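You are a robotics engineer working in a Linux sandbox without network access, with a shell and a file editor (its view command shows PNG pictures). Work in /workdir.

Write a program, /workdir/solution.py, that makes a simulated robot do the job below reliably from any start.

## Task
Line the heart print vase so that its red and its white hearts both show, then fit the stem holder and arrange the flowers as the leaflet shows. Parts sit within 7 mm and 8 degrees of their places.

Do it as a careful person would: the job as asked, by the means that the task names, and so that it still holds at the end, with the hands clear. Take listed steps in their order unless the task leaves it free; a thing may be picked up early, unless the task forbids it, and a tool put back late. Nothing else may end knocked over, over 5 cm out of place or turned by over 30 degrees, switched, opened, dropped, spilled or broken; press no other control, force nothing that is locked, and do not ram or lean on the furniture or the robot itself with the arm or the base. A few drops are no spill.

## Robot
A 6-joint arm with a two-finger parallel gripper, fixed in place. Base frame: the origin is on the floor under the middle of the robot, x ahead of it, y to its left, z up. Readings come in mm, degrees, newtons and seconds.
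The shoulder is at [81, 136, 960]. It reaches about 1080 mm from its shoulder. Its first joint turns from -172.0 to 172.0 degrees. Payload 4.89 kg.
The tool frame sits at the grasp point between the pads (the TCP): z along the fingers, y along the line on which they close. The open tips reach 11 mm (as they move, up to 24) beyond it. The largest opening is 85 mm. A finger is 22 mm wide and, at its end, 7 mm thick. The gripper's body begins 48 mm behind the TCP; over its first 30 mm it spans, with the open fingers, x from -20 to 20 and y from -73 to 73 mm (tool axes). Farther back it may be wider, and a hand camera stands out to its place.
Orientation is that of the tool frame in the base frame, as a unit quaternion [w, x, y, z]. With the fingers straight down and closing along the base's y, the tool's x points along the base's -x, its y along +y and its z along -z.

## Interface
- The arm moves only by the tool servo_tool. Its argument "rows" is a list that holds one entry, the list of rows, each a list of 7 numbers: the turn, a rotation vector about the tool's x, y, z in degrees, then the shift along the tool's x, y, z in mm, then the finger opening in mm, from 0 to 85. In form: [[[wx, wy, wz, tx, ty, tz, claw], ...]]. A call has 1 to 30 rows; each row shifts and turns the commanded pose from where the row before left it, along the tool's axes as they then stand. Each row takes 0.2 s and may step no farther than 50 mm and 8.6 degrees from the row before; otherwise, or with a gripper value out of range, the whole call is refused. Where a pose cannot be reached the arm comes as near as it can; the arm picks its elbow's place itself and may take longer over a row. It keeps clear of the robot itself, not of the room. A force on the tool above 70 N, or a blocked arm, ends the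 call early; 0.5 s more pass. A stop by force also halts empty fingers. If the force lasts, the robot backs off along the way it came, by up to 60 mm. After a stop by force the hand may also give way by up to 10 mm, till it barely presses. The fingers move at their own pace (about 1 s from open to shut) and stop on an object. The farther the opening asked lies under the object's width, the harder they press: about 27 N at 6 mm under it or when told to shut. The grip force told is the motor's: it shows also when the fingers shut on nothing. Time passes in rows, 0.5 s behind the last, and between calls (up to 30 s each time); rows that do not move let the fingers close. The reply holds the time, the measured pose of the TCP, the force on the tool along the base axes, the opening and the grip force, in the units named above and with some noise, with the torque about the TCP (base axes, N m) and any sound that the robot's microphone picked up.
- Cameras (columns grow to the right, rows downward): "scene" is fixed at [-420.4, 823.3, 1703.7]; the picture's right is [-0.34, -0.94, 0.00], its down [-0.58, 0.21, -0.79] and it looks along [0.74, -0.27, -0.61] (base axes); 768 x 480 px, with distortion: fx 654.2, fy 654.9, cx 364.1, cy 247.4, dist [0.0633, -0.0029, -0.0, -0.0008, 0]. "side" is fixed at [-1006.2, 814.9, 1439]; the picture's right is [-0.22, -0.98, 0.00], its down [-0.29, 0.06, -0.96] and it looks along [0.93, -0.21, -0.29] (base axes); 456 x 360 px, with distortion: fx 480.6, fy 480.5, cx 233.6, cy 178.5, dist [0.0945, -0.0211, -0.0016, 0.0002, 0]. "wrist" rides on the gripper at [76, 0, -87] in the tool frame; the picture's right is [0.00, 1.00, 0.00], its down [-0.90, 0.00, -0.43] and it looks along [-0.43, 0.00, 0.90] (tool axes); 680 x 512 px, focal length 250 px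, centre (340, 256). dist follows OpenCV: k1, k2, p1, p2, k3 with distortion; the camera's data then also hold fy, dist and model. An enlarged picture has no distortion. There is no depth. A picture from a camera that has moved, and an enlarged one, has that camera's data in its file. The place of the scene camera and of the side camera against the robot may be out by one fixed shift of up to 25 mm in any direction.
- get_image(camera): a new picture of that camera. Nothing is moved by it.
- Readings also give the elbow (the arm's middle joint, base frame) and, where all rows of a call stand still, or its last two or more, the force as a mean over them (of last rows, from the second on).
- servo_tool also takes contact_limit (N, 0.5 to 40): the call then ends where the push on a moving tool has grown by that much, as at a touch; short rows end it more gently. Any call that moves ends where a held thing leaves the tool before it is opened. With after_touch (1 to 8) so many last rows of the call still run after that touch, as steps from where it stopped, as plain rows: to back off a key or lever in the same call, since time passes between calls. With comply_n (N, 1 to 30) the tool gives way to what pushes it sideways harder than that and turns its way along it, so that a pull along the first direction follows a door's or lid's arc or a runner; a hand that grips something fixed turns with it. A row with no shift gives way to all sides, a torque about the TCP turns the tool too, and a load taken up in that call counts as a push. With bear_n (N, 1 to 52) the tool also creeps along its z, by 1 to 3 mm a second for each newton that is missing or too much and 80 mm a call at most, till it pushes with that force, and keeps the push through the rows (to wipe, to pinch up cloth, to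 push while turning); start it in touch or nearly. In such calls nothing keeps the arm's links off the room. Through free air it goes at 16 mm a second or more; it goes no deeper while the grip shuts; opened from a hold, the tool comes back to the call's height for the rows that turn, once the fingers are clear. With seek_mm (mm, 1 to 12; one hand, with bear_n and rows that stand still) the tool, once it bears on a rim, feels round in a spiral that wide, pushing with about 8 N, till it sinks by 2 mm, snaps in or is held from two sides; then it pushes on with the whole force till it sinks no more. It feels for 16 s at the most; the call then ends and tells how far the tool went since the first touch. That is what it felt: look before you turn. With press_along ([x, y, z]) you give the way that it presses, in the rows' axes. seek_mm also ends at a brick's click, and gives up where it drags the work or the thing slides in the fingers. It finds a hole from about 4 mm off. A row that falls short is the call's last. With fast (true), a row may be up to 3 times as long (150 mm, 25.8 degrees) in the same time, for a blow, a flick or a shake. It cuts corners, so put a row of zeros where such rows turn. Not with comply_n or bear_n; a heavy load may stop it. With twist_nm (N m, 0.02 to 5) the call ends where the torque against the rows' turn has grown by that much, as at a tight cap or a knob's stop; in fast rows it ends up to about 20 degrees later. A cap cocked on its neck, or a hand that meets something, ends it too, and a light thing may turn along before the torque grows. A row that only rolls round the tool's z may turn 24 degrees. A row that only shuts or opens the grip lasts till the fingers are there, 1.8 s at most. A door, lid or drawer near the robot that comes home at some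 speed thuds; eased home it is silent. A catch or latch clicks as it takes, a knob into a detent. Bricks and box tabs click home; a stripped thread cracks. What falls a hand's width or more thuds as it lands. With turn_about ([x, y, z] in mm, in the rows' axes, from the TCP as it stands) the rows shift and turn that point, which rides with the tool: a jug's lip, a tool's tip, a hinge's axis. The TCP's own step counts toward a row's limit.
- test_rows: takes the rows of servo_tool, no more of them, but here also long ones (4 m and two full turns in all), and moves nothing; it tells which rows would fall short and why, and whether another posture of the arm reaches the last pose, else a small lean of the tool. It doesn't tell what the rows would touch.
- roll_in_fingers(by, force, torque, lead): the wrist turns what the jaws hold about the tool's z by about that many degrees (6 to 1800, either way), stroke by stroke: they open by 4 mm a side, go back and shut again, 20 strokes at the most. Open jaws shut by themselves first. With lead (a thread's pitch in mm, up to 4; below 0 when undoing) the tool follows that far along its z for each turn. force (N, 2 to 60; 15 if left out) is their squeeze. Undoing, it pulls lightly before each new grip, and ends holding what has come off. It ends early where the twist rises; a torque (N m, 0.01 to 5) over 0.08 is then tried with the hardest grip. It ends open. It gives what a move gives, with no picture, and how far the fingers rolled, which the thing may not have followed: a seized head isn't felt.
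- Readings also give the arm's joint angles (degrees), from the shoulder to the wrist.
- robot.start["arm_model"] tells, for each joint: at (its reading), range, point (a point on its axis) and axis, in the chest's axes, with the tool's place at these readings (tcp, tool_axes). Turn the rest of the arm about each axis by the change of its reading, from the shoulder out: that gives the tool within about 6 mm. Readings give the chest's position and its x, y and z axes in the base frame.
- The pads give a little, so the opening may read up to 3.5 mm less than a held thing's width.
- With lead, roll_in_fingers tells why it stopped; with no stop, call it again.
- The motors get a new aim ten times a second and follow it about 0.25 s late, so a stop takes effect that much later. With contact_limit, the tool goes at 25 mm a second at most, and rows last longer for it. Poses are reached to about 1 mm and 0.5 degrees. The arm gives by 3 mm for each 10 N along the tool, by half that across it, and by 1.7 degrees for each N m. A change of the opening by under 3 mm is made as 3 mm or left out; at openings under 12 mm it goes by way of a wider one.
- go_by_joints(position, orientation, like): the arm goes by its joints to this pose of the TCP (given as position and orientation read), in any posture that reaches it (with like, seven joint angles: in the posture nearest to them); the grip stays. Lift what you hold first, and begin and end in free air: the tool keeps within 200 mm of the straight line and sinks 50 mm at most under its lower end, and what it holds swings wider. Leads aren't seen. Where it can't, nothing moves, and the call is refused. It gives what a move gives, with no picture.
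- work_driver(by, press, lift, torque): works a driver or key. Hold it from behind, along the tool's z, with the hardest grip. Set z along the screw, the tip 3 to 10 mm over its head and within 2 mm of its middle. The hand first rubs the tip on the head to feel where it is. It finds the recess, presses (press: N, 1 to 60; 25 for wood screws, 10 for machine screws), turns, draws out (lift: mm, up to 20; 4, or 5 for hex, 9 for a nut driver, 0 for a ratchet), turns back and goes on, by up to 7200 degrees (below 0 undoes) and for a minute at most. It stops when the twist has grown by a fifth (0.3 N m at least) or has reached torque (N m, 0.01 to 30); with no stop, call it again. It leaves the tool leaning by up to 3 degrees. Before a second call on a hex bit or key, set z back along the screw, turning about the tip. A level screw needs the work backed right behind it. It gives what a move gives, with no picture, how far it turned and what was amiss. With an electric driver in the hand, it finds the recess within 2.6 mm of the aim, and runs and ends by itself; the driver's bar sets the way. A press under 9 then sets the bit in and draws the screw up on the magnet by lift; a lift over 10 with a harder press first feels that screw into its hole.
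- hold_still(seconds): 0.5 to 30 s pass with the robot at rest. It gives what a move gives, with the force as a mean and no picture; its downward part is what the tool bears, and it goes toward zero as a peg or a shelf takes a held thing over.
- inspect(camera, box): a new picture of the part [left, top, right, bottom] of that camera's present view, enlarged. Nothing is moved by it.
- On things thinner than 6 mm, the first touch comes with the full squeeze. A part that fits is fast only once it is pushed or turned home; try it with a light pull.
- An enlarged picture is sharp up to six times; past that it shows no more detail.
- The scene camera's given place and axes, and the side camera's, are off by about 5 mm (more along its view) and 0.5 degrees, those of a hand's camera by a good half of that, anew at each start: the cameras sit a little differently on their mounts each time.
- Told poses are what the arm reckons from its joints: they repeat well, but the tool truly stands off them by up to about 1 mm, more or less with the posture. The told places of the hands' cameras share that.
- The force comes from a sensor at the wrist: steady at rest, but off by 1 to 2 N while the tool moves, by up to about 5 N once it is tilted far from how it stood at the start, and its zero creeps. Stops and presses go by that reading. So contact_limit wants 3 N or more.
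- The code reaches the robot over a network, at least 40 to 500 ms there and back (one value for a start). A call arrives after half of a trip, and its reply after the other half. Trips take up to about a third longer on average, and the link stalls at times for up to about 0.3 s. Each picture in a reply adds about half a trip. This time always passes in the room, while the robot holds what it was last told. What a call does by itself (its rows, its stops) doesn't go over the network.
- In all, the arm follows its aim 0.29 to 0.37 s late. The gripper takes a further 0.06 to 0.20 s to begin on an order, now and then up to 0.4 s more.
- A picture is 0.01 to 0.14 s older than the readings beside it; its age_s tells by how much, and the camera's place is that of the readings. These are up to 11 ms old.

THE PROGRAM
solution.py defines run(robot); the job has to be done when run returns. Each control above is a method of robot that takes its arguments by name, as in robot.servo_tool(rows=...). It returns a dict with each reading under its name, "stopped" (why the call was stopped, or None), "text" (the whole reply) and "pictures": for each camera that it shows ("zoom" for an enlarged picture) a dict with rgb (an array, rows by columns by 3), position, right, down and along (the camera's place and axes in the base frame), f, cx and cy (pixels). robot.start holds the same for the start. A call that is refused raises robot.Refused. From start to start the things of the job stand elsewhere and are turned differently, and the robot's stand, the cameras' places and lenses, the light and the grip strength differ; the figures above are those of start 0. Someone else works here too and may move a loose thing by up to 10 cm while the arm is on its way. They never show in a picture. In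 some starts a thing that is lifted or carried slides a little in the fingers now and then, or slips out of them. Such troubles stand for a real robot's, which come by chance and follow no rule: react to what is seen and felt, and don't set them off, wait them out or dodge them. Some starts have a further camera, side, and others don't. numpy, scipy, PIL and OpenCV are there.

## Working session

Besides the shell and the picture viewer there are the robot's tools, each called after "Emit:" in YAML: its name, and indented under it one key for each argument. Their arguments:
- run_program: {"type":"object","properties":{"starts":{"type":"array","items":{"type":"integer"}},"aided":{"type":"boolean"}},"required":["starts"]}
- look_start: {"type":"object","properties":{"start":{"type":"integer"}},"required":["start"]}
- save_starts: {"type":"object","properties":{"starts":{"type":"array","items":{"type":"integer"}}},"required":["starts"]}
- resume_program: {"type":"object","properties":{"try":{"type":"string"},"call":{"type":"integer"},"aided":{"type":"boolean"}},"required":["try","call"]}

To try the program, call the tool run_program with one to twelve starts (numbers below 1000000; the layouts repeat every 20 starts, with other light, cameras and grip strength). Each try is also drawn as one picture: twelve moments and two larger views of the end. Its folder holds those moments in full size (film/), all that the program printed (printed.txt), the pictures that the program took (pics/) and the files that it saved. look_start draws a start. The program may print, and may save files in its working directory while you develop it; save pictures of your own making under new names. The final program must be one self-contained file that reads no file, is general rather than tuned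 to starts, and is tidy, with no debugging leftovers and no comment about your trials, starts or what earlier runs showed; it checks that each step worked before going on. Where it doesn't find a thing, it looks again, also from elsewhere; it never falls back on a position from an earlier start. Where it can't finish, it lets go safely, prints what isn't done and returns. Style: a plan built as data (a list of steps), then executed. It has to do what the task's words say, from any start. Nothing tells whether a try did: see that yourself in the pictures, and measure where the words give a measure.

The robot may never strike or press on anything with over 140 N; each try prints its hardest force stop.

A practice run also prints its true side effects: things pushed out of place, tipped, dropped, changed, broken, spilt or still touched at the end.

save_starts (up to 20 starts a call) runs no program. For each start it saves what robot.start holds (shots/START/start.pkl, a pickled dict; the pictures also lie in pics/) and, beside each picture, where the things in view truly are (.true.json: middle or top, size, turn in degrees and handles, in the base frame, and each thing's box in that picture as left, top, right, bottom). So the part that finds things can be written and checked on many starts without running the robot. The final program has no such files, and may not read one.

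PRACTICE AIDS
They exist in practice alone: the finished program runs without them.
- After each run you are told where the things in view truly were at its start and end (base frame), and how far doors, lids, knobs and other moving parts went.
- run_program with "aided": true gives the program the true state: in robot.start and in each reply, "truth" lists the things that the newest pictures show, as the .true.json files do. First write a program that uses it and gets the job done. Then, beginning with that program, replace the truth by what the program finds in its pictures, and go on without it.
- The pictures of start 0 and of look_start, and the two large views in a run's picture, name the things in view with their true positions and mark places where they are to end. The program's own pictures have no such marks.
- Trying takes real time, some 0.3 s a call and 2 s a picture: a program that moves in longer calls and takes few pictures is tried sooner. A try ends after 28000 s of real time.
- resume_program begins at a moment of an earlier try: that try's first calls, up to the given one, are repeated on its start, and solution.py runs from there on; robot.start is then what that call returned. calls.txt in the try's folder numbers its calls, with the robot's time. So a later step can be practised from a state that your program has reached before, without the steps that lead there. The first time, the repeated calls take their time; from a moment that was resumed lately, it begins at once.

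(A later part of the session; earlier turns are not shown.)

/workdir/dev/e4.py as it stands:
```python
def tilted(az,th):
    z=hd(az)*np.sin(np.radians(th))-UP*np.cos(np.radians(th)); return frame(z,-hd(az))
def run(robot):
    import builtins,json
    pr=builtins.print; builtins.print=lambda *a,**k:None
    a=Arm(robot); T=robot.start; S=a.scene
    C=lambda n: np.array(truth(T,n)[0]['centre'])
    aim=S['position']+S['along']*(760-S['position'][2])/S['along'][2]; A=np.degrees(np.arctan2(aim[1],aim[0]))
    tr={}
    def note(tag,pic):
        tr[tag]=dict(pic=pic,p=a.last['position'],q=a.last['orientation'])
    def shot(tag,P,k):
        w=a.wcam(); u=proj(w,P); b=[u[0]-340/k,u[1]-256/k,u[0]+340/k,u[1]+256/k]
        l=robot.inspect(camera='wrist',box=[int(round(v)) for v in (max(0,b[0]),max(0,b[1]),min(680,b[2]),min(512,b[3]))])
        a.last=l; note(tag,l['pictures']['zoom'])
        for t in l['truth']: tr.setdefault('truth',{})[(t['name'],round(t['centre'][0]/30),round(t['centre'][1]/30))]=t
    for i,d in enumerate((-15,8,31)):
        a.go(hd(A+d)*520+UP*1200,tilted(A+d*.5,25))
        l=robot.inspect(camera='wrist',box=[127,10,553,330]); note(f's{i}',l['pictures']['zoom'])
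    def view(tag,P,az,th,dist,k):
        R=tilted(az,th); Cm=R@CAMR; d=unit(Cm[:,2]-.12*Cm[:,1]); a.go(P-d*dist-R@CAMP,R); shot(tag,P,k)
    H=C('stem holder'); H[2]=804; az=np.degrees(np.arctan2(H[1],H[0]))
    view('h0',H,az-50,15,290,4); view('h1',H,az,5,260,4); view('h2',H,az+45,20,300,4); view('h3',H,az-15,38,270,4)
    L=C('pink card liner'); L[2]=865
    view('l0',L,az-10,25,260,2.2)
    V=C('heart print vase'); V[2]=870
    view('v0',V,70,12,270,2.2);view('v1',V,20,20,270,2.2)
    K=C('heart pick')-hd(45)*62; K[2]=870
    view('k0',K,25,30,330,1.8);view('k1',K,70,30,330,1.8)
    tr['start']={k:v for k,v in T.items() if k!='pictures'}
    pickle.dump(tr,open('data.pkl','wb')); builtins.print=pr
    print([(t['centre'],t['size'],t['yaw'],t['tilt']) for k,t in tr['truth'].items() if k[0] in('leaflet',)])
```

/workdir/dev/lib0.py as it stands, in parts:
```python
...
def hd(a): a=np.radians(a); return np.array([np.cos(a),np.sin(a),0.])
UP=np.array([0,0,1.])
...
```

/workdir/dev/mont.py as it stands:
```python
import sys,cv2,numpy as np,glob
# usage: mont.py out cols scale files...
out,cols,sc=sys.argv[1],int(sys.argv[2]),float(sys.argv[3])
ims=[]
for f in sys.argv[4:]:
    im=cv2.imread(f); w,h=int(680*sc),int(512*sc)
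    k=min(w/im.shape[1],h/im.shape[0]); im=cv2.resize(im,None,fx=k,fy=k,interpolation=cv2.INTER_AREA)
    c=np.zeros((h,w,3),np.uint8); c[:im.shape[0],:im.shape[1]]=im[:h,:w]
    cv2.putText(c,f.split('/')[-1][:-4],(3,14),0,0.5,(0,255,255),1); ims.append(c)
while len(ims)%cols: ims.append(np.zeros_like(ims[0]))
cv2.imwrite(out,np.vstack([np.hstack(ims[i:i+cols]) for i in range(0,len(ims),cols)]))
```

Emit:
run_program:
  starts: [20,21,22,23,24,25,26,27]
  aided: true

```text
start 20: the program crashed; ended at 12 s after 9 calls; force stops 0; side effects: none; picture: runs/011_start20/film.png
truly, at the start (base frame, mm): heart print vase middle [543.0, 657.0, 833.0], turned 38.0 degrees; pink card liner middle [411.0, 837.0, 831.0], turned -41.0 degrees; stem holder middle [341.0, 757.0, 796.0], turned -41.0 degrees; heart pick middle [683.0, 542.0, 864.0], turned -40.0 degrees; red rose middle [624.0, 590.0, 847.0], turned -40.0 degrees; white rosebud middle [545.0, 494.0, 831.0], turned -40.0 degrees; red rose middle [740.0, 494.0, 847.0], turned -40.0 degrees; pink rosebud middle [602.0, 447.0, 831.0], turned -40.0 degrees; red rose middle [585.0, 543.0, 848.0], turned -40.0 degrees; white rosebud middle [660.0, 399.0, 831.0], turned -40.0 degrees; red rose middle [699.0, 446.0, 848.0], turned -40.0 degrees; pink rosebud middle [641.0, 494.0, 831.0], turned -40.0 degrees
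truly, at the end (base frame, mm): heart print vase middle [543.0, 657.0, 833.0], turned 38.0 degrees; pink card liner middle [411.0, 837.0, 831.0], turned -41.0 degrees; stem holder middle [341.0, 757.0, 796.0], turned -41.0 degrees; heart pick middle [683.0, 542.0, 864.0], turned -40.0 degrees; red rose middle [624.0, 590.0, 847.0], turned -40.0 degrees; white rosebud middle [545.0, 494.0, 831.0], turned -40.0 degrees; red rose middle [740.0, 494.0, 847.0], turned -40.0 degrees; pink rosebud middle [602.0, 447.0, 831.0], turned -40.0 degrees; red rose middle [585.0, 543.0, 848.0], turned -40.0 degrees; white rosebud middle [660.0, 399.0, 831.0], turned -40.0 degrees; red rose middle [699.0, 446.0, 848.0], turned -40.0 degrees; pink rosebud middle [641.0, 494.0, 831.0], turned -40.0 degrees; red card liner middle [247.0, 837.0, 831.0], turned -41.0 degrees; white card liner middle [318.0, 918.0, 831.0], turned -41.0 degrees; liner board middle [329.0, 837.0, 764.0], turned -41.0 degrees; white paper strip middle [71.0, 1061.0, 760.0], its own corners [[-67.0, 1123.0, 760.0], [114.0, 916.0, 760.0], [208.0, 998.0, 760.0], [28.0, 1205.0, 760.0]], 100% lying open

start 21: the program crashed; ended at 10 s after 9 calls; force stops 0; side effects: none; picture: runs/011_start21/film.png
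truly, at the start (base frame, mm): heart print vase middle [535.0, 692.0, 833.0], turned 30.0 degrees; pink card liner middle [404.0, 818.0, 831.0], turned -45.0 degrees; stem holder middle [329.0, 743.0, 796.0], turned -45.0 degrees; heart pick middle [709.0, 531.0, 864.0], turned -60.0 degrees; red rose middle [670.0, 597.0, 848.0], turned -60.0 degrees; white rosebud middle [563.0, 532.0, 831.0], turned -60.0 degrees; red rose middle [745.0, 466.0, 848.0], turned -60.0 degrees; pink rosebud middle [601.0, 470.0, 831.0], turned -60.0 degrees; red rose middle [617.0, 566.0, 848.0], turned -60.0 degrees; white rosebud middle [638.0, 405.0, 831.0], turned -60.0 degrees; red rose middle [691.0, 435.0, 848.0], turned -60.0 degrees; pink rosebud middle [653.0, 500.0, 831.0], turned -60.0 degrees
truly, at the end (base frame, mm): heart print vase middle [535.0, 692.0, 833.0], turned 30.0 degrees; pink card liner middle [404.0, 818.0, 831.0], turned -45.0 degrees; stem holder middle [329.0, 743.0, 796.0], turned -45.0 degrees; heart pick middle [709.0, 531.0, 864.0], turned -60.0 degrees; red rose middle [670.0, 597.0, 848.0], turned -60.0 degrees; white rosebud middle [563.0, 532.0, 831.0], turned -60.0 degrees; red rose middle [745.0, 466.0, 848.0], turned -60.0 degrees; pink rosebud middle [601.0, 470.0, 831.0], turned -60.0 degrees; red rose middle [617.0, 566.0, 848.0], turned -60.0 degrees; white rosebud middle [638.0, 405.0, 831.0], turned -60.0 degrees; red rose middle [691.0, 435.0, 848.0], turned -60.0 degrees; pink rosebud middle [653.0, 500.0, 831.0], turned -60.0 degrees; red card liner middle [240.0, 829.0, 831.0], turned -45.0 degrees; white card liner middle [316.0, 906.0, 831.0], turned -45.0 degrees; liner board middle [322.0, 824.0, 764.0], turned -45.0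 degrees; white paper strip middle [71.0, 1061.0, 760.0], its own corners [[-67.0, 1123.0, 760.0], [114.0, 916.0, 760.0], [208.0, 998.0, 760.0], [28.0, 1205.0, 760.0]], 100% lying open

start 22: the program crashed; ended at 9 s after 9 calls; force stops 0; side effects: none; picture: runs/011_start22/film.png
truly, at the start (base frame, mm): heart print vase middle [485.0, 709.0, 833.0], turned 29.0 degrees; pink card liner middle [396.0, 821.0, 831.0], turned -42.0 degrees; stem holder middle [325.0, 742.0, 796.0], turned -42.0 degrees; heart pick middle [707.0, 539.0, 864.0], turned -48.0 degrees; red rose middle [655.0, 595.0, 847.0], turned -48.0 degrees; white rosebud middle [564.0, 511.0, 831.0], turned -48.0 degrees; red rose middle [756.0, 484.0, 847.0], turned -48.0 degrees; pink rosebud middle [613.0, 457.0, 831.0], turned -48.0 degrees; red rose middle [609.0, 554.0, 848.0], turned -48.0 degrees; white rosebud middle [663.0, 401.0, 831.0], turned -48.0 degrees; red rose middle [709.0, 441.0, 848.0], turned -48.0 degrees; pink rosebud middle [658.0, 497.0, 831.0], turned -48.0 degrees
truly, at the end (base frame, mm): heart print vase middle [485.0, 709.0, 833.0], turned 29.0 degrees; pink card liner middle [396.0, 821.0, 831.0], turned -42.0 degrees; stem holder middle [325.0, 742.0, 796.0], turned -42.0 degrees; heart pick middle [707.0, 539.0, 864.0], turned -48.0 degrees; red rose middle [655.0, 595.0, 847.0], turned -48.0 degrees; white rosebud middle [564.0, 511.0, 831.0], turned -48.0 degrees; red rose middle [756.0, 484.0, 847.0], turned -48.0 degrees; pink rosebud middle [613.0, 457.0, 831.0], turned -48.0 degrees; red rose middle [609.0, 554.0, 848.0], turned -48.0 degrees; white rosebud middle [663.0, 401.0, 831.0], turned -48.0 degrees; red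 rose middle [709.0, 441.0, 848.0], turned -48.0 degrees; pink rosebud middle [658.0, 497.0, 831.0], turned -48.0 degrees; red card liner middle [232.0, 824.0, 831.0], turned -42.0 degrees; white card liner middle [305.0, 904.0, 831.0], turned -42.0 degrees; liner board middle [314.0, 822.0, 764.0], turned -42.0 degrees; white paper strip middle [71.0, 1061.0, 760.0], its own corners [[-67.0, 1123.0, 760.0], [114.0, 916.0, 760.0], [208.0, 998.0, 760.0], [28.0, 1205.0, 760.0]], 100% lying open

start 23: the program crashed; ended at 8 s after 9 calls; force stops 0; side effects: none; picture: runs/011_start23/film.png
truly, at the start (base frame, mm): heart print vase middle [560.0, 692.0, 833.0], turned 44.0 degrees; pink card liner middle [424.0, 788.0, 831.0], turned -49.0 degrees; stem holder middle [344.0, 719.0, 796.0], turned -49.0 degrees; heart pick middle [680.0, 545.0, 864.0], turned -46.0 degrees; red rose middle [626.0, 599.0, 847.0], turned -46.0 degrees; white rosebud middle [537.0, 511.0, 831.0], turned -46.0 degrees; red rose middle [731.0, 492.0, 847.0], turned -46.0 degrees; pink rosebud middle [589.0, 459.0, 830.0], turned -46.0 degrees; red rose middle [582.0, 556.0, 848.0], turned -46.0 degrees; white rosebud middle [641.0, 405.0, 831.0], turned -46.0 degrees; red rose middle [685.0, 447.0, 848.0], turned -46.0 degrees; pink rosebud middle [632.0, 501.0, 831.0], turned -46.0 degrees; stem block middle [633.0, 502.0, 780.0], turned -46.0 degrees
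truly, at the end (base frame, mm): heart print vase middle [560.0, 692.0, 833.0], turned 44.0 degrees; pink card liner middle [424.0, 788.0, 831.0], turned -49.0 degrees; stem holder middle [344.0, 719.0, 796.0], turned -49.0 degrees; heart pick middle [680.0, 545.0, 864.0], turned -46.0 degrees; red rose middle [626.0, 599.0, 847.0], turned -46.0 degrees; white rosebud middle [537.0, 511.0, 831.0], turned -46.0 degrees; red rose middle [731.0, 492.0, 847.0], turned -46.0 degrees; pink rosebud middle [589.0, 459.0, 830.0], turned -46.0 degrees; red rose middle [582.0, 556.0, 848.0], turned -46.0 degrees; white rosebud middle [641.0, 405.0, 831.0], turned -46.0 degrees; red rose middle [685.0, 447.0, 848.0], turned -46.0 degrees; pink rosebud middle [632.0, 501.0, 831.0], turned -46.0 degrees; red card liner middle [261.0, 811.0, 831.0], turned -49.0 degrees; white card liner middle [343.0, 882.0, 831.0], turned -49.0 degrees; liner board middle [343.0, 800.0, 764.0], turned -49.0 degrees

start 24: the program crashed; ended at 9 s after 9 calls; force stops 0; side effects: none; picture: runs/011_start24/film.png
truly, at the start (base frame, mm): heart print vase middle [479.0, 668.0, 833.0], turned 56.0 degrees; pink card liner middle [383.0, 839.0, 831.0], turned -44.0 degrees; stem holder middle [309.0, 763.0, 796.0], turned -44.0 degrees; heart pick middle [704.0, 527.0, 864.0], turned -54.0 degrees; red rose middle [658.0, 588.0, 847.0], turned -54.0 degrees; white rosebud middle [559.0, 514.0, 831.0], turned -54.0 degrees; red rose middle [747.0, 467.0, 847.0], turned -54.0 degrees; pink rosebud middle [603.0, 454.0, 830.0], turned -54.0 degrees; red rose middle [609.0, 552.0, 848.0], turned -54.0 degrees; white rosebud middle [647.0, 393.0, 830.0], turned -54.0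 degrees; red rose middle [696.0, 430.0, 848.0], turned -54.0 degrees; pink rosebud middle [652.0, 491.0, 831.0], turned -54.0 degrees
truly, at the end (base frame, mm): heart print vase middle [479.0, 668.0, 833.0], turned 56.0 degrees; pink card liner middle [383.0, 839.0, 831.0], turned -44.0 degrees; stem holder middle [309.0, 763.0, 796.0], turned -44.0 degrees; heart pick middle [704.0, 527.0, 864.0], turned -54.0 degrees; red rose middle [658.0, 588.0, 847.0], turned -54.0 degrees; white rosebud middle [559.0, 514.0, 831.0], turned -54.0 degrees; red rose middle [747.0, 467.0, 847.0], turned -54.0 degrees; pink rosebud middle [603.0, 454.0, 830.0], turned -54.0 degrees; red rose middle [609.0, 552.0, 848.0], turned -54.0 degrees; white rosebud middle [647.0, 393.0, 830.0], turned -54.0 degrees; red rose middle [696.0, 430.0, 848.0], turned -54.0 degrees; pink rosebud middle [652.0, 491.0, 831.0], turned -54.0 degrees; red card liner middle [218.0, 848.0, 831.0], turned -44.0 degrees; white card liner middle [294.0, 925.0, 831.0], turned -44.0 degrees; liner board middle [301.0, 843.0, 764.0], turned -44.0 degrees; white paper strip middle [71.0, 1061.0, 760.0], its own corners [[-67.0, 1123.0, 760.0], [114.0, 916.0, 760.0], [208.0, 998.0, 760.0], [28.0, 1205.0, 760.0]], 100% lying open

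start 25: the program crashed; ended at 11 s after 9 calls; force stops 0; side effects: none; picture: runs/011_start25/film.png
truly, at the start (base frame, mm): heart print vase middle [533.0, 653.0, 833.0], turned 39.0 degrees; pink card liner middle [416.0, 848.0, 831.0], turned -38.0 degrees; stem holder middle [350.0, 765.0, 796.0], turned -38.0 degrees; heart pick middle [703.0, 546.0, 864.0], turned -40.0 degrees; red rose middle [644.0, 594.0, 847.0], turned -40.0 degrees; white rosebud middle [565.0, 498.0, 831.0], turned -40.0 degrees; red rose middle [760.0, 498.0, 847.0], turned -40.0 degrees; pink rosebud middle [622.0, 451.0, 830.0], turned -40.0 degrees; red rose middle [605.0, 548.0, 848.0], turned -40.0 degrees; white rosebud middle [679.0, 403.0, 831.0], turned -40.0 degrees; red rose middle [718.0, 449.0, 848.0], turned -40.0 degrees; pink rosebud middle [661.0, 498.0, 831.0], turned -40.0 degrees
truly, at the end (base frame, mm): heart print vase middle [533.0, 653.0, 833.0], turned 39.0 degrees; pink card liner middle [416.0, 848.0, 831.0], turned -38.0 degrees; stem holder middle [350.0, 765.0, 796.0], turned -38.0 degrees; heart pick middle [703.0, 546.0, 864.0], turned -40.0 degrees; red rose middle [644.0, 594.0, 847.0], turned -40.0 degrees; white rosebud middle [565.0, 498.0, 831.0], turned -40.0 degrees; red rose middle [760.0, 498.0, 847.0], turned -40.0 degrees; pink rosebud middle [622.0, 451.0, 830.0], turned -40.0 degrees; red rose middle [605.0, 548.0, 848.0], turned -40.0 degrees; white rosebud middle [679.0, 403.0, 831.0], turned -40.0 degrees; red rose middle [718.0, 449.0, 848.0], turned -40.0 degrees; pink rosebud middle [661.0, 498.0, 831.0], turned -40.0 degrees; red card liner middle [252.0, 841.0, 831.0], turned -38.0 degrees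; white card liner middle [319.0, 925.0, 831.0], turned -38.0 degrees; liner board middle [334.0, 845.0, 764.0], turned -38.0 degrees; white paper strip middle [71.0, 1061.0, 760.0], its own corners [[-67.0, 1123.0, 760.0], [114.0, 916.0, 760.0], [208.0, 998.0, 760.0], [28.0, 1205.0, 760.0]], 100% lying open

start 26: the program crashed; ended at 11 s after 9 calls; force stops 0; side effects: none; picture: runs/011_start26/film.png
truly, at the start (base frame, mm): heart print vase middle [537.0, 662.0, 833.0], turned 27.0 degrees; pink card liner middle [401.0, 841.0, 831.0], turned -33.0 degrees; stem holder middle [343.0, 752.0, 796.0], turned -33.0 degrees; heart pick middle [699.0, 535.0, 864.0], turned -44.0 degrees; red rose middle [643.0, 588.0, 847.0], turned -44.0 degrees; white rosebud middle [558.0, 498.0, 831.0], turned -44.0 degrees; red rose middle [751.0, 483.0, 847.0], turned -44.0 degrees; pink rosebud middle [610.0, 447.0, 831.0], turned -44.0 degrees; red rose middle [600.0, 544.0, 848.0], turned -44.0 degrees; white rosebud middle [664.0, 395.0, 831.0], turned -44.0 degrees; red rose middle [707.0, 438.0, 848.0], turned -44.0 degrees; pink rosebud middle [653.0, 490.0, 831.0], turned -44.0 degrees
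truly, at the end (base frame, mm): heart print vase middle [537.0, 662.0, 833.0], turned 27.0 degrees; pink card liner middle [401.0, 841.0, 831.0], turned -33.0 degrees; stem holder middle [343.0, 752.0, 796.0], turned -33.0 degrees; heart pick middle [699.0, 535.0, 864.0], turned -44.0 degrees; red rose middle [643.0, 588.0, 847.0], turned -44.0 degrees; white rosebud middle [558.0, 498.0, 831.0], turned -44.0 degrees; red rose middle [751.0, 483.0, 847.0], turned -44.0 degrees; pink rosebud middle [610.0, 447.0, 831.0], turned -44.0 degrees; red rose middle [600.0, 544.0, 848.0], turned -44.0 degrees; white rosebud middle [664.0, 395.0, 831.0], turned -44.0 degrees; red rose middle [707.0, 438.0, 848.0], turned -44.0 degrees; pink rosebud middle [653.0, 490.0, 831.0], turned -44.0 degrees; red card liner middle [238.0, 817.0, 831.0], turned -33.0 degrees; white card liner middle [296.0, 908.0, 831.0], turned -33.0 degrees; liner board middle [319.0, 829.0, 764.0], turned -33.0 degrees; white paper strip middle [71.0, 1061.0, 760.0], its own corners [[-67.0, 1123.0, 760.0], [114.0, 916.0, 760.0], [208.0, 998.0, 760.0], [28.0, 1205.0, 760.0]], 100% lying open

start 27: the program crashed; ended at 9 s after 9 calls; force stops 0; side effects: none; picture: runs/011_start27/film.png
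truly, at the start (base frame, mm): heart print vase middle [528.0, 686.0, 833.0], turned 50.0 degrees; pink card liner middle [400.0, 814.0, 831.0], turned -48.0 degrees; stem holder middle [322.0, 743.0, 796.0], turned -48.0 degrees; heart pick middle [694.0, 522.0, 864.0], turned -57.0 degrees; red rose middle [652.0, 585.0, 847.0], turned -57.0 degrees; white rosebud middle [548.0, 516.0, 831.0], turned -57.0 degrees; red rose middle [734.0, 459.0, 847.0], turned -57.0 degrees; pink rosebud middle [589.0, 455.0, 830.0], turned -57.0 degrees; red rose middle [601.0, 552.0, 848.0], turned -57.0 degrees; white rosebud middle [630.0, 392.0, 830.0], turned -57.0 degrees; red rose middle [681.0, 425.0, 848.0], turned -57.0 degrees; pink rosebud middle [640.0, 488.0, 831.0], turned -57.0 degrees
truly, at the end (base frame, mm): heart print vase middle [528.0, 686.0, 833.0], turned 50.0 degrees; pink card liner middle [400.0, 814.0, 831.0], turned -48.0 degrees; stem holder middle [322.0, 743.0, 796.0], turned -48.0 degrees; heart pick middle [694.0, 522.0, 864.0], turned -57.0 degrees; red rose middle [652.0, 585.0, 847.0], turned -57.0 degrees; white rosebud middle [548.0, 516.0, 831.0], turned -57.0 degrees; red rose middle [734.0, 459.0, 847.0], turned -57.0 degrees; pink rosebud middle [589.0, 455.0, 830.0], turned -57.0 degrees; red rose middle [601.0, 552.0, 848.0], turned -57.0 degrees; white rosebud middle [630.0, 392.0, 830.0], turned -57.0 degrees; red rose middle [681.0, 425.0, 848.0], turned -57.0 degrees; pink rosebud middle [640.0, 488.0, 831.0], turned -57.0 degrees; red card liner middle [237.0, 834.0, 831.0], turned -48.0 degrees; white card liner middle [317.0, 906.0, 831.0], turned -48.0 degrees; liner board middle [319.0, 824.0, 764.0], turned -48.0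 degrees; white paper strip middle [70.0, 1061.0, 760.0], its own corners [[-67.0, 1123.0, 760.0], [113.0, 916.0, 760.0], [208.0, 998.0, 760.0], [27.0, 1205.0, 760.0]], 100% lying open
```

```bash
cd /workdir; ls runs/011_start20; tail -5 runs/011_start20/printed.txt; cat runs/011_start20/calls.txt | tail -3; python3 dev/mont.py v/a.png 3 0.8 runs/011_start2[03]/pics/*zoom.png
```

```text
calls.txt
film
film.png
pics
printed.txt
solution.py
7 8.6 s inspect
8 11.6 s servo_tool
9 12.0 s inspect
```

View /workdir/v/a.png

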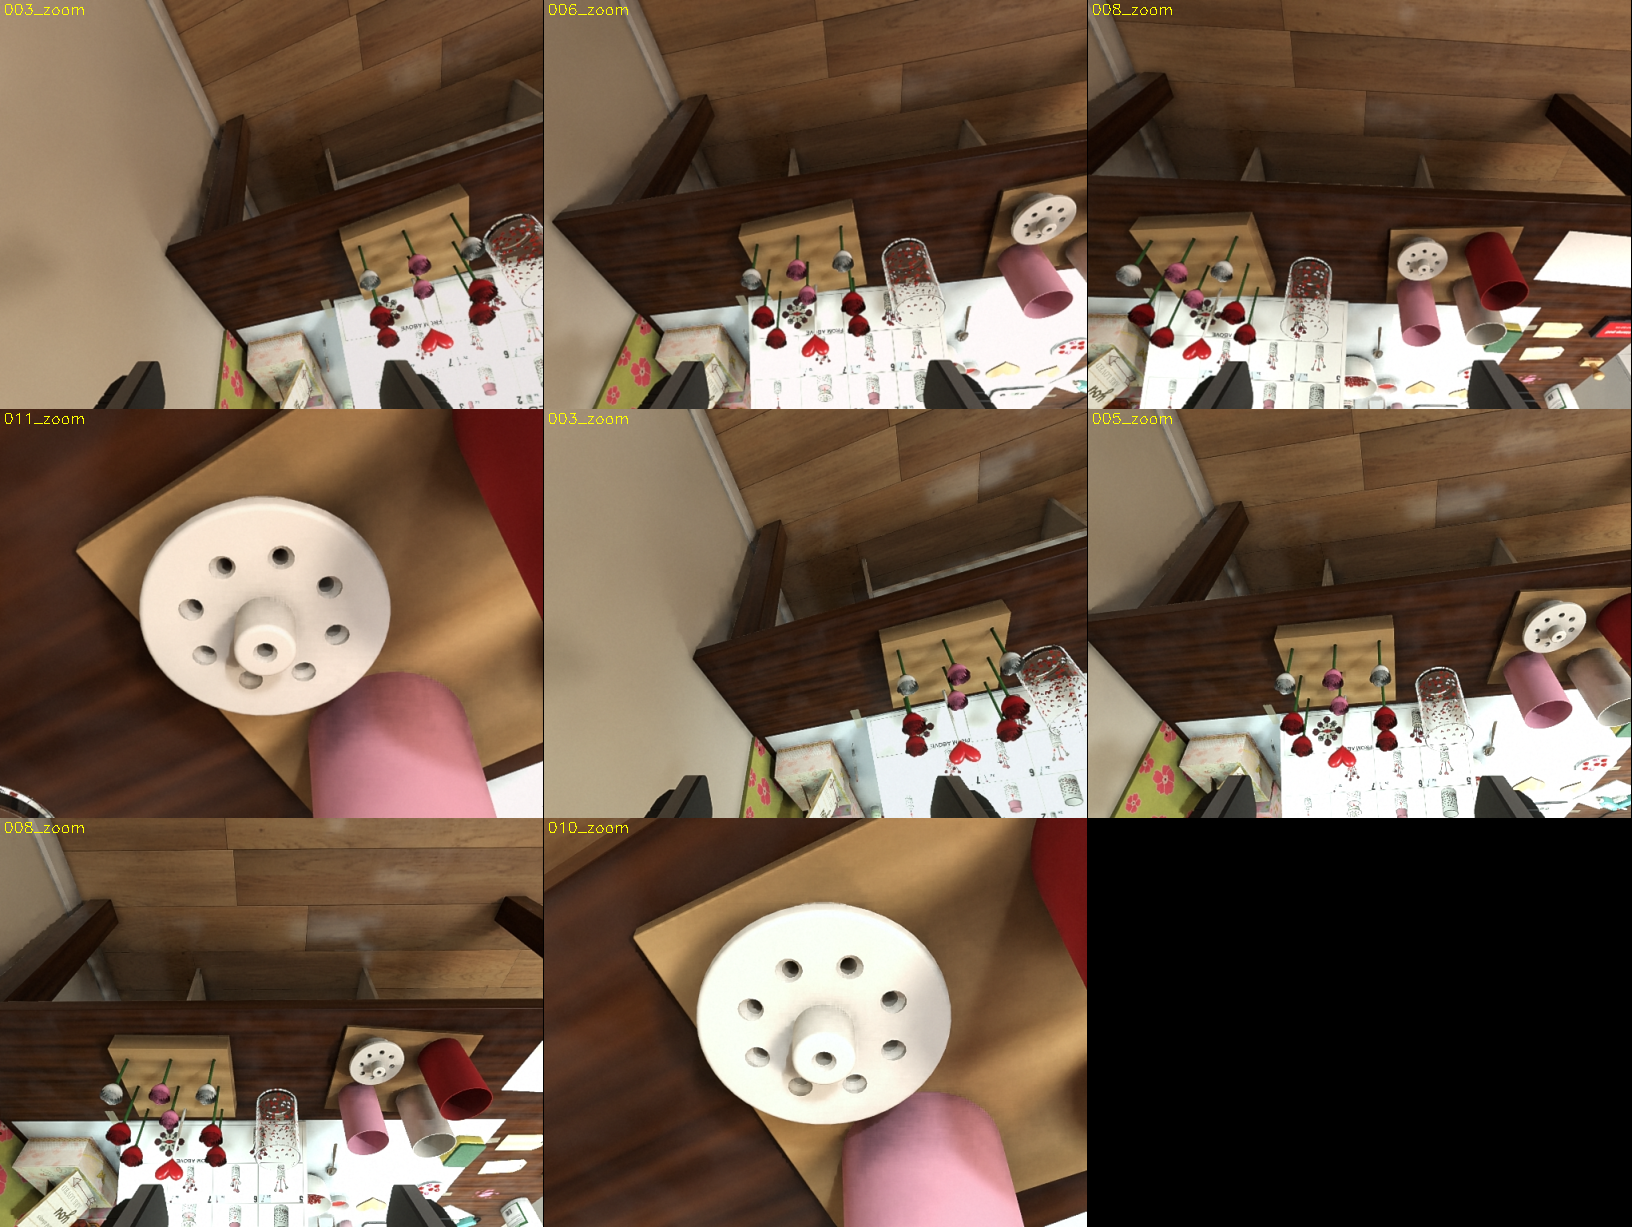

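```bash
cd /workdir; python3 - <<'E'
s=open('dev/e4.py').read()
s=s.replace("for t in l['truth']: tr","for t in l['truth']:\n            if 'centre' in t: tr")
s=s.replace("pr=builtins.print; builtins.print=lambda *a,**k:None","pr=builtins.print; globals()['print']=lambda *a,**k:None").replace("builtins.print=pr","globals()['print']=pr")
s=s.replace("(-15,8,31)","(-5,12,29)").replace("hd(A+d)*520+UP*1200,tilted(A+d*.5,25)","hd(A+d)*660+UP*1160,tilted(A+d,15)").replace("[127,10,553,330]","[113,40,567,382]")
open('dev/e4.py','w').write(s)
E
cat dev/lib0.py dev/e4.py > solution.py; rm -rf runs/011_*
```

```text
(no output)
```

Emit:
run_program:
  starts: [20]
  aided: true

```text
start 20: the program crashed; ended at 11 s after 9 calls; force stops 0; side effects: none; picture: runs/012_start20/film.png
truly, at the start (base frame, mm): heart print vase middle [543.0, 657.0, 833.0], turned 38.0 degrees; pink card liner middle [411.0, 837.0, 831.0], turned -41.0 degrees; stem holder middle [341.0, 757.0, 796.0], turned -41.0 degrees; heart pick middle [683.0, 542.0, 864.0], turned -40.0 degrees; red rose middle [624.0, 590.0, 847.0], turned -40.0 degrees; white rosebud middle [545.0, 494.0, 831.0], turned -40.0 degrees; red rose middle [740.0, 494.0, 847.0], turned -40.0 degrees; pink rosebud middle [602.0, 447.0, 831.0], turned -40.0 degrees; red rose middle [585.0, 543.0, 848.0], turned -40.0 degrees; white rosebud middle [660.0, 399.0, 831.0], turned -40.0 degrees; red rose middle [699.0, 446.0, 848.0], turned -40.0 degrees; pink rosebud middle [641.0, 494.0, 831.0], turned -40.0 degrees
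truly, at the end (base frame, mm): heart print vase middle [543.0, 657.0, 833.0], turned 38.0 degrees; pink card liner middle [411.0, 837.0, 831.0], turned -41.0 degrees; stem holder middle [341.0, 757.0, 796.0], turned -41.0 degrees; heart pick middle [683.0, 542.0, 864.0], turned -40.0 degrees; red rose middle [624.0, 590.0, 847.0], turned -40.0 degrees; white rosebud middle [545.0, 494.0, 831.0], turned -40.0 degrees; red rose middle [740.0, 494.0, 847.0], turned -40.0 degrees; pink rosebud middle [602.0, 447.0, 831.0], turned -40.0 degrees; red rose middle [585.0, 543.0, 848.0], turned -40.0 degrees; white rosebud middle [660.0, 399.0, 831.0], turned -40.0 degrees; red rose middle [699.0, 446.0, 848.0], turned -40.0 degrees; pink rosebud middle [641.0, 494.0, 831.0], turned -40.0 degrees; red card liner middle [247.0, 837.0, 831.0], turned -41.0 degrees; white card liner middle [318.0, 918.0, 831.0], turned -41.0 degrees; liner board middle [329.0, 837.0, 764.0], turned -41.0 degrees; white paper strip middle [71.0, 1061.0, 760.0], its own corners [[-67.0, 1123.0, 760.0], [114.0, 916.0, 760.0], [208.0, 998.0, 760.0], [28.0, 1205.0, 760.0]], 100% lying open
Traceback (most recent call last):
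  File "solution.py", line 88, in run
    view('h0',H,az-50,15,290,4); view('h1',H,az,5,260,4); view('h2',H,az+45,20,300,4); view('h3',H,az-15,38,270,4)
    ~~~~^^^^^^^^^^^^^^^^^^^^^^^
  File "solution.py", line 86, in view
    R=tilted(az,th); Cm=R@CAMR; d=unit(Cm[:,2]-.12*Cm[:,1]); a.go(P-d*dist-R@CAMP,R); shot(tag,P,k)
                                                                                      ~~~~^^^^^^^^^
  File "solution.py", line 79, in shot
    a.last=l; note(tag,l['pictures']['zoom'])
              ~~~~^^^^^^^^^^^^^^^^^^^^^^^^^^^
  File "solution.py", line 75, in note
    tr[tag]=dict(pic=pic,p=a.last['position'],q=a.last['orientation'])
                           ~~~~~~^^^^^^^^^^^^
KeyError: 'position'
```

```bash
cd /workdir; sed -i 's/a.last=l; note/note/' dev/e4.py; cat dev/lib0.py dev/e4.py > solution.py; rm -rf runs/012_*
```

```text
(no output)
```

Emit:
run_program:
  starts: [20,22,23,26,29,30,33,37]
  aided: true

```text
start 20: the program ran to its end; ended at 36 s after 25 calls; force stops 0; side effects: none; picture: runs/013_start20/film.png
truly, at the start (base frame, mm): heart print vase middle [543.0, 657.0, 833.0], turned 38.0 degrees; pink card liner middle [411.0, 837.0, 831.0], turned -41.0 degrees; stem holder middle [341.0, 757.0, 796.0], turned -41.0 degrees; heart pick middle [683.0, 542.0, 864.0], turned -40.0 degrees; red rose middle [624.0, 590.0, 847.0], turned -40.0 degrees; white rosebud middle [545.0, 494.0, 831.0], turned -40.0 degrees; red rose middle [740.0, 494.0, 847.0], turned -40.0 degrees; pink rosebud middle [602.0, 447.0, 831.0], turned -40.0 degrees; red rose middle [585.0, 543.0, 848.0], turned -40.0 degrees; white rosebud middle [660.0, 399.0, 831.0], turned -40.0 degrees; red rose middle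 [699.0, 446.0, 848.0], turned -40.0 degrees; pink rosebud middle [641.0, 494.0, 831.0], turned -40.0 degrees
truly, at the end (base frame, mm): heart print vase middle [543.0, 657.0, 833.0], turned 38.0 degrees; pink card liner middle [411.0, 837.0, 831.0], turned -41.0 degrees; stem holder middle [341.0, 757.0, 796.0], turned -41.0 degrees; heart pick middle [683.0, 542.0, 864.0], turned -40.0 degrees; red rose middle [624.0, 590.0, 847.0], turned -40.0 degrees; white rosebud middle [545.0, 494.0, 831.0], turned -40.0 degrees; red rose middle [740.0, 494.0, 847.0], turned -40.0 degrees; pink rosebud middle [602.0, 447.0, 831.0], turned -40.0 degrees; red rose middle [585.0, 543.0, 848.0], turned -40.0 degrees; white rosebud middle [660.0, 399.0, 831.0], turned -40.0 degrees; red rose middle [699.0, 446.0, 848.0], turned -40.0 degrees; pink rosebud middle [641.0, 494.0, 831.0], turned -40.0 degrees; stem block middle [642.0, 494.0, 780.0], turned -40.0 degrees; leaflet middle [761.0, 683.0, 893.0], turned -48.0 degrees
[([761.0, 683.0, 893.0], [420.0, 193.0, 265.0], -48.0, 0)]

start 22: the program ran to its end; ended at 28 s after 25 calls; force stops 0; side effects: none; picture: runs/013_start22/film.png
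truly, at the start (base frame, mm): heart print vase middle [485.0, 709.0, 833.0], turned 29.0 degrees; pink card liner middle [396.0, 821.0, 831.0], turned -42.0 degrees; stem holder middle [325.0, 742.0, 796.0], turned -42.0 degrees; heart pick middle [707.0, 539.0, 864.0], turned -48.0 degrees; red rose middle [655.0, 595.0, 847.0], turned -48.0 degrees; white rosebud middle [564.0, 511.0, 831.0], turned -48.0 degrees; red rose middle [756.0, 484.0, 847.0], turned -48.0 degrees; pink rosebud middle [613.0, 457.0, 831.0], turned -48.0 degrees; red rose middle [609.0, 554.0, 848.0], turned -48.0 degrees; white rosebud middle [663.0, 401.0, 831.0], turned -48.0 degrees; red rose middle [709.0, 441.0, 848.0], turned -48.0 degrees; pink rosebud middle [658.0, 497.0, 831.0], turned -48.0 degrees
truly, at the end (base frame, mm): heart print vase middle [485.0, 709.0, 833.0], turned 29.0 degrees; pink card liner middle [396.0, 821.0, 831.0], turned -42.0 degrees; stem holder middle [325.0, 742.0, 796.0], turned -42.0 degrees; heart pick middle [707.0, 539.0, 864.0], turned -48.0 degrees; red rose middle [655.0, 595.0, 847.0], turned -48.0 degrees; white rosebud middle [564.0, 511.0, 831.0], turned -48.0 degrees; red rose middle [756.0, 484.0, 847.0], turned -48.0 degrees; pink rosebud middle [613.0, 457.0, 831.0], turned -48.0 degrees; red rose middle [609.0, 554.0, 848.0], turned -48.0 degrees; white rosebud middle [663.0, 401.0, 831.0], turned -48.0 degrees; red rose middle [709.0, 441.0, 848.0], turned -48.0 degrees; pink rosebud middle [658.0, 497.0, 831.0], turned -48.0 degrees; stem block middle [659.0, 497.0, 780.0], turned -48.0 degrees; leaflet middle [751.0, 703.0, 893.0], turned -43.0 degrees
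[([751.0, 703.0, 893.0], [420.0, 193.0, 265.0], -43.0, 0)]

start 23: the program ran to its end; ended at 24 s after 25 calls; force stops 0; side effects: none; picture: runs/013_start23/film.png
truly, at the start (base frame, mm): heart print vase middle [560.0, 692.0, 833.0], turned 44.0 degrees; pink card liner middle [424.0, 788.0, 831.0], turned -49.0 degrees; stem holder middle [344.0, 719.0, 796.0], turned -49.0 degrees; heart pick middle [680.0, 545.0, 864.0], turned -46.0 degrees; red rose middle [626.0, 599.0, 847.0], turned -46.0 degrees; white rosebud middle [537.0, 511.0, 831.0], turned -46.0 degrees; red rose middle [731.0, 492.0, 847.0], turned -46.0 degrees; pink rosebud middle [589.0, 459.0, 830.0], turned -46.0 degrees; red rose middle [582.0, 556.0, 848.0], turned -46.0 degrees; white rosebud middle [641.0, 405.0, 831.0], turned -46.0 degrees; red rose middle [685.0, 447.0, 848.0], turned -46.0 degrees; pink rosebud middle [632.0, 501.0, 831.0], turned -46.0 degrees; stem block middle [633.0, 502.0, 780.0], turned -46.0 degrees
truly, at the end (base frame, mm): heart print vase middle [560.0, 692.0, 833.0], turned 44.0 degrees; pink card liner middle [424.0, 788.0, 831.0], turned -49.0 degrees; stem holder middle [344.0, 719.0, 796.0], turned -49.0 degrees; heart pick middle [680.0, 545.0, 864.0], turned -46.0 degrees; red rose middle [626.0, 599.0, 847.0], turned -46.0 degrees; white rosebud middle [537.0, 511.0, 831.0], turned -46.0 degrees; red rose middle [731.0, 492.0, 847.0], turned -46.0 degrees; pink rosebud middle [589.0, 459.0, 830.0], turned -46.0 degrees; red rose middle [582.0, 556.0, 848.0], turned -46.0 degrees; white rosebud middle [641.0, 405.0, 831.0], turned -46.0 degrees; red rose middle [685.0, 447.0, 848.0], turned -46.0 degrees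; pink rosebud middle [632.0, 501.0, 831.0], turned -46.0 degrees; stem block middle [633.0, 502.0, 780.0], turned -46.0 degrees; leaflet middle [771.0, 700.0, 893.0], turned -45.0 degrees
[([771.0, 700.0, 893.0], [420.0, 193.0, 265.0], -45.0, 0)]

start 26: the program ran to its end; ended at 27 s after 25 calls; force stops 0; side effects: none; picture: runs/013_start26/film.png
truly, at the start (base frame, mm): heart print vase middle [537.0, 662.0, 833.0], turned 27.0 degrees; pink card liner middle [401.0, 841.0, 831.0], turned -33.0 degrees; stem holder middle [343.0, 752.0, 796.0], turned -33.0 degrees; heart pick middle [699.0, 535.0, 864.0], turned -44.0 degrees; red rose middle [643.0, 588.0, 847.0], turned -44.0 degrees; white rosebud middle [558.0, 498.0, 831.0], turned -44.0 degrees; red rose middle [751.0, 483.0, 847.0], turned -44.0 degrees; pink rosebud middle [610.0, 447.0, 831.0], turned -44.0 degrees; red rose middle [600.0, 544.0, 848.0], turned -44.0 degrees; white rosebud middle [664.0, 395.0, 831.0], turned -44.0 degrees; red rose middle [707.0, 438.0, 848.0], turned -44.0 degrees; pink rosebud middle [653.0, 490.0, 831.0], turned -44.0 degrees
truly, at the end (base frame, mm): heart print vase middle [537.0, 662.0, 833.0], turned 27.0 degrees; pink card liner middle [401.0, 841.0, 831.0], turned -33.0 degrees; stem holder middle [343.0, 752.0, 796.0], turned -33.0 degrees; heart pick middle [699.0, 535.0, 864.0], turned -44.0 degrees; red rose middle [643.0, 588.0, 847.0], turned -44.0 degrees; white rosebud middle [558.0, 498.0, 831.0], turned -44.0 degrees; red rose middle [751.0, 483.0, 847.0], turned -44.0 degrees; pink rosebud middle [610.0, 447.0, 831.0], turned -44.0 degrees; red rose middle [600.0, 544.0, 848.0], turned -44.0 degrees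; white rosebud middle [664.0, 395.0, 831.0], turned -44.0 degrees; red rose middle [707.0, 438.0, 848.0], turned -44.0 degrees; pink rosebud middle [653.0, 490.0, 831.0], turned -44.0 degrees; stem block middle [654.0, 491.0, 780.0], turned -44.0 degrees; leaflet middle [734.0, 704.0, 893.0], turned -46.0 degrees
[([734.0, 704.0, 893.0], [420.0, 193.0, 265.0], -46.0, 0)]

start 29: the program ran to its end; ended at 38 s after 25 calls; force stops 0; side effects: none; picture: runs/013_start29/film.png
truly, at the start (base frame, mm): heart print vase middle [552.0, 660.0, 833.0], turned 51.0 degrees; pink card liner middle [388.0, 834.0, 831.0], turned -49.0 degrees; stem holder middle [308.0, 765.0, 796.0], turned -49.0 degrees; heart pick middle [697.0, 527.0, 864.0], turned -56.0 degrees; red rose middle [653.0, 590.0, 847.0], turned -56.0 degrees; white rosebud middle [551.0, 519.0, 831.0], turned -56.0 degrees; red rose middle [738.0, 466.0, 847.0], turned -56.0 degrees; pink rosebud middle [593.0, 458.0, 831.0], turned -56.0 degrees; red rose middle [603.0, 556.0, 848.0], turned -56.0 degrees; white rosebud middle [635.0, 397.0, 831.0], turned -56.0 degrees; red rose middle [685.0, 430.0, 848.0], turned -56.0 degrees; pink rosebud middle [643.0, 493.0, 831.0], turned -56.0 degrees; red card liner middle [225.0, 857.0, 831.0], turned -49.0 degrees
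truly, at the end (base frame, mm): heart print vase middle [552.0, 660.0, 833.0], turned 51.0 degrees; pink card liner middle [388.0, 834.0, 831.0], turned -49.0 degrees; stem holder middle [308.0, 765.0, 796.0], turned -49.0 degrees; heart pick middle [697.0, 527.0, 864.0], turned -56.0 degrees; red rose middle [653.0, 590.0, 847.0], turned -56.0 degrees; white rosebud middle [551.0, 519.0, 831.0], turned -56.0 degrees; red rose middle [738.0, 466.0, 847.0], turned -56.0 degrees; pink rosebud middle [593.0, 458.0, 831.0], turned -56.0 degrees; red rose middle [603.0, 556.0, 848.0], turned -56.0 degrees; white rosebud middle [635.0, 397.0, 831.0], turned -56.0 degrees; red rose middle [685.0, 430.0, 848.0], turned -56.0 degrees; pink rosebud middle [643.0, 493.0, 831.0], turned -56.0 degrees; stem block middle [644.0, 493.0, 780.0], turned -56.0 degrees; leaflet middle [784.0, 680.0, 893.0], turned -45.0 degrees
[([784.0, 680.0, 893.0], [420.0, 193.0, 265.0], -45.0, 0)]

start 30: the program ran to its end; ended at 26 s after 25 calls; force stops 0; side effects: none; picture: runs/013_start30/film.png
truly, at the start (base frame, mm): heart print vase middle [481.0, 692.0, 833.0], turned 22.0 degrees; pink card liner middle [394.0, 807.0, 831.0], turned -49.0 degrees; stem holder middle [314.0, 737.0, 796.0], turned -49.0 degrees; heart pick middle [677.0, 539.0, 864.0], turned -31.0 degrees; red rose middle [611.0, 577.0, 847.0], turned -31.0 degrees; white rosebud middle [549.0, 470.0, 831.0], turned -31.0 degrees; red rose middle [740.0, 500.0, 847.0], turned -31.0 degrees; pink rosebud middle [612.0, 433.0, 831.0], turned -31.0 degrees; red rose middle [580.0, 525.0, 848.0], turned -31.0 degrees; white rosebud middle [676.0, 394.0, 831.0], turned -31.0 degrees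; red rose middle [708.0, 446.0, 848.0], turned -31.0 degrees; pink rosebud middle [643.0, 485.0, 831.0], turned -31.0 degrees
truly, at the end (base frame, mm): heart print vase middle [481.0, 692.0, 833.0], turned 22.0 degrees; pink card liner middle [394.0, 807.0, 831.0], turned -49.0 degrees; stem holder middle [314.0, 737.0, 796.0], turned -49.0 degrees; heart pick middle [677.0, 539.0, 864.0], turned -31.0 degrees; red rose middle [611.0, 577.0, 847.0], turned -31.0 degrees; white rosebud middle [549.0, 470.0, 831.0], turned -31.0 degrees; red rose middle [740.0, 500.0, 847.0], turned -31.0 degrees; pink rosebud middle [612.0, 433.0, 831.0], turned -31.0 degrees; red rose middle [580.0, 525.0, 848.0], turned -31.0 degrees; white rosebud middle [676.0, 394.0, 831.0], turned -31.0 degrees; red rose middle [708.0, 446.0, 848.0], turned -31.0 degrees; pink rosebud middle [643.0, 485.0, 831.0], turned -31.0 degrees; stem block middle [644.0, 485.0, 780.0], turned -31.0 degrees; leaflet middle [751.0, 706.0, 893.0], turned -43.0 degrees
[([751.0, 706.0, 893.0], [420.0, 193.0, 265.0], -43.0, 0)]

start 33: the program ran to its end; ended at 27 s after 25 calls; force stops 0; side effects: none; picture: runs/013_start33/film.png
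truly, at the start (base frame, mm): heart print vase middle [494.0, 669.0, 833.0], turned 51.0 degrees; pink card liner middle [360.0, 860.0, 831.0], turned -43.0 degrees; stem holder middle [287.0, 783.0, 796.0], turned -43.0 degrees; heart pick middle [695.0, 543.0, 864.0], turned -48.0 degrees; red rose middle [643.0, 599.0, 847.0], turned -48.0 degrees; white rosebud middle [551.0, 515.0, 831.0], turned -48.0 degrees; red rose middle [743.0, 487.0, 847.0], turned -48.0 degrees; pink rosebud middle [601.0, 461.0, 831.0], turned -48.0 degrees; red rose middle [597.0, 558.0, 848.0], turned -48.0 degrees; white rosebud middle [651.0, 405.0, 831.0], turned -48.0 degrees; red rose middle [696.0, 445.0, 848.0], turned -48.0 degrees; pink rosebud middle [646.0, 501.0, 831.0], turned -48.0 degrees
truly, at the end (base frame, mm): heart print vase middle [494.0, 669.0, 833.0], turned 51.0 degrees; pink card liner middle [360.0, 860.0, 831.0], turned -43.0 degrees; stem holder middle [287.0, 783.0, 796.0], turned -43.0 degrees; heart pick middle [695.0, 543.0, 864.0], turned -48.0 degrees; red rose middle [643.0, 599.0, 847.0], turned -48.0 degrees; white rosebud middle [551.0, 515.0, 831.0], turned -48.0 degrees; red rose middle [743.0, 487.0, 847.0], turned -48.0 degrees; pink rosebud middle [601.0, 461.0, 831.0], turned -48.0 degrees; red rose middle [597.0, 558.0, 848.0], turned -48.0 degrees; white rosebud middle [651.0, 405.0, 831.0], turned -48.0 degrees; red rose middle [696.0, 445.0, 848.0], turned -48.0 degrees; pink rosebud middle [646.0, 501.0, 831.0], turned -48.0 degrees; stem block middle [647.0, 501.0, 780.0], turned -48.0 degrees; leaflet middle [737.0, 708.0, 893.0], turned -43.0 degrees
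[([737.0, 708.0, 893.0], [420.0, 193.0, 265.0], -43.0, 0)]

start 37: the program ran to its end; ended at 30 s after 25 calls; force stops 0; side effects: none; picture: runs/013_start37/film.png
truly, at the start (base frame, mm): heart print vase middle [479.0, 688.0, 833.0], turned 24.0 degrees; pink card liner middle [377.0, 841.0, 831.0], turned -58.0 degrees; stem holder middle [287.0, 785.0, 796.0], turned -58.0 degrees; heart pick middle [699.0, 544.0, 864.0], turned -50.0 degrees; red rose middle [649.0, 602.0, 847.0], turned -50.0 degrees; white rosebud middle [555.0, 522.0, 831.0], turned -50.0 degrees; red rose middle [746.0, 487.0, 847.0], turned -50.0 degrees; pink rosebud middle [603.0, 465.0, 830.0], turned -50.0 degrees; red rose middle [602.0, 564.0, 848.0], turned -50.0 degrees; white rosebud middle [651.0, 408.0, 830.0], turned -50.0 degrees; red rose middle [697.0, 447.0, 848.0], turned -50.0 degrees; pink rosebud middle [649.0, 505.0, 831.0], turned -50.0 degrees
truly, at the end (base frame, mm): heart print vase middle [479.0, 688.0, 833.0], turned 24.0 degrees; pink card liner middle [377.0, 841.0, 831.0], turned -58.0 degrees; stem holder middle [287.0, 785.0, 796.0], turned -58.0 degrees; heart pick middle [699.0, 544.0, 864.0], turned -50.0 degrees; red rose middle [649.0, 602.0, 847.0], turned -50.0 degrees; white rosebud middle [555.0, 522.0, 831.0], turned -50.0 degrees; red rose middle [746.0, 487.0, 847.0], turned -50.0 degrees; pink rosebud middle [603.0, 465.0, 830.0], turned -50.0 degrees; red rose middle [602.0, 564.0, 848.0], turned -50.0 degrees; white rosebud middle [651.0, 408.0, 830.0], turned -50.0 degrees; red rose middle [697.0, 447.0, 848.0], turned -50.0 degrees; pink rosebud middle [649.0, 505.0, 831.0], turned -50.0 degrees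; stem block middle [650.0, 505.0, 780.0], turned -50.0 degrees; leaflet middle [760.0, 703.0, 893.0], turned -45.0 degrees
[([760.0, 703.0, 893.0], [420.0, 193.0, 265.0], -45.0, 0)]
```

```bash
cd /workdir
python3 dev/mont.py v/a.png 4 0.55 $(for s in 22 26 29; do ls runs/013_start$s/pics/*zoom.png | sed -n '2p;7p;9p;12p'; done)
```

```text
(no output)
```

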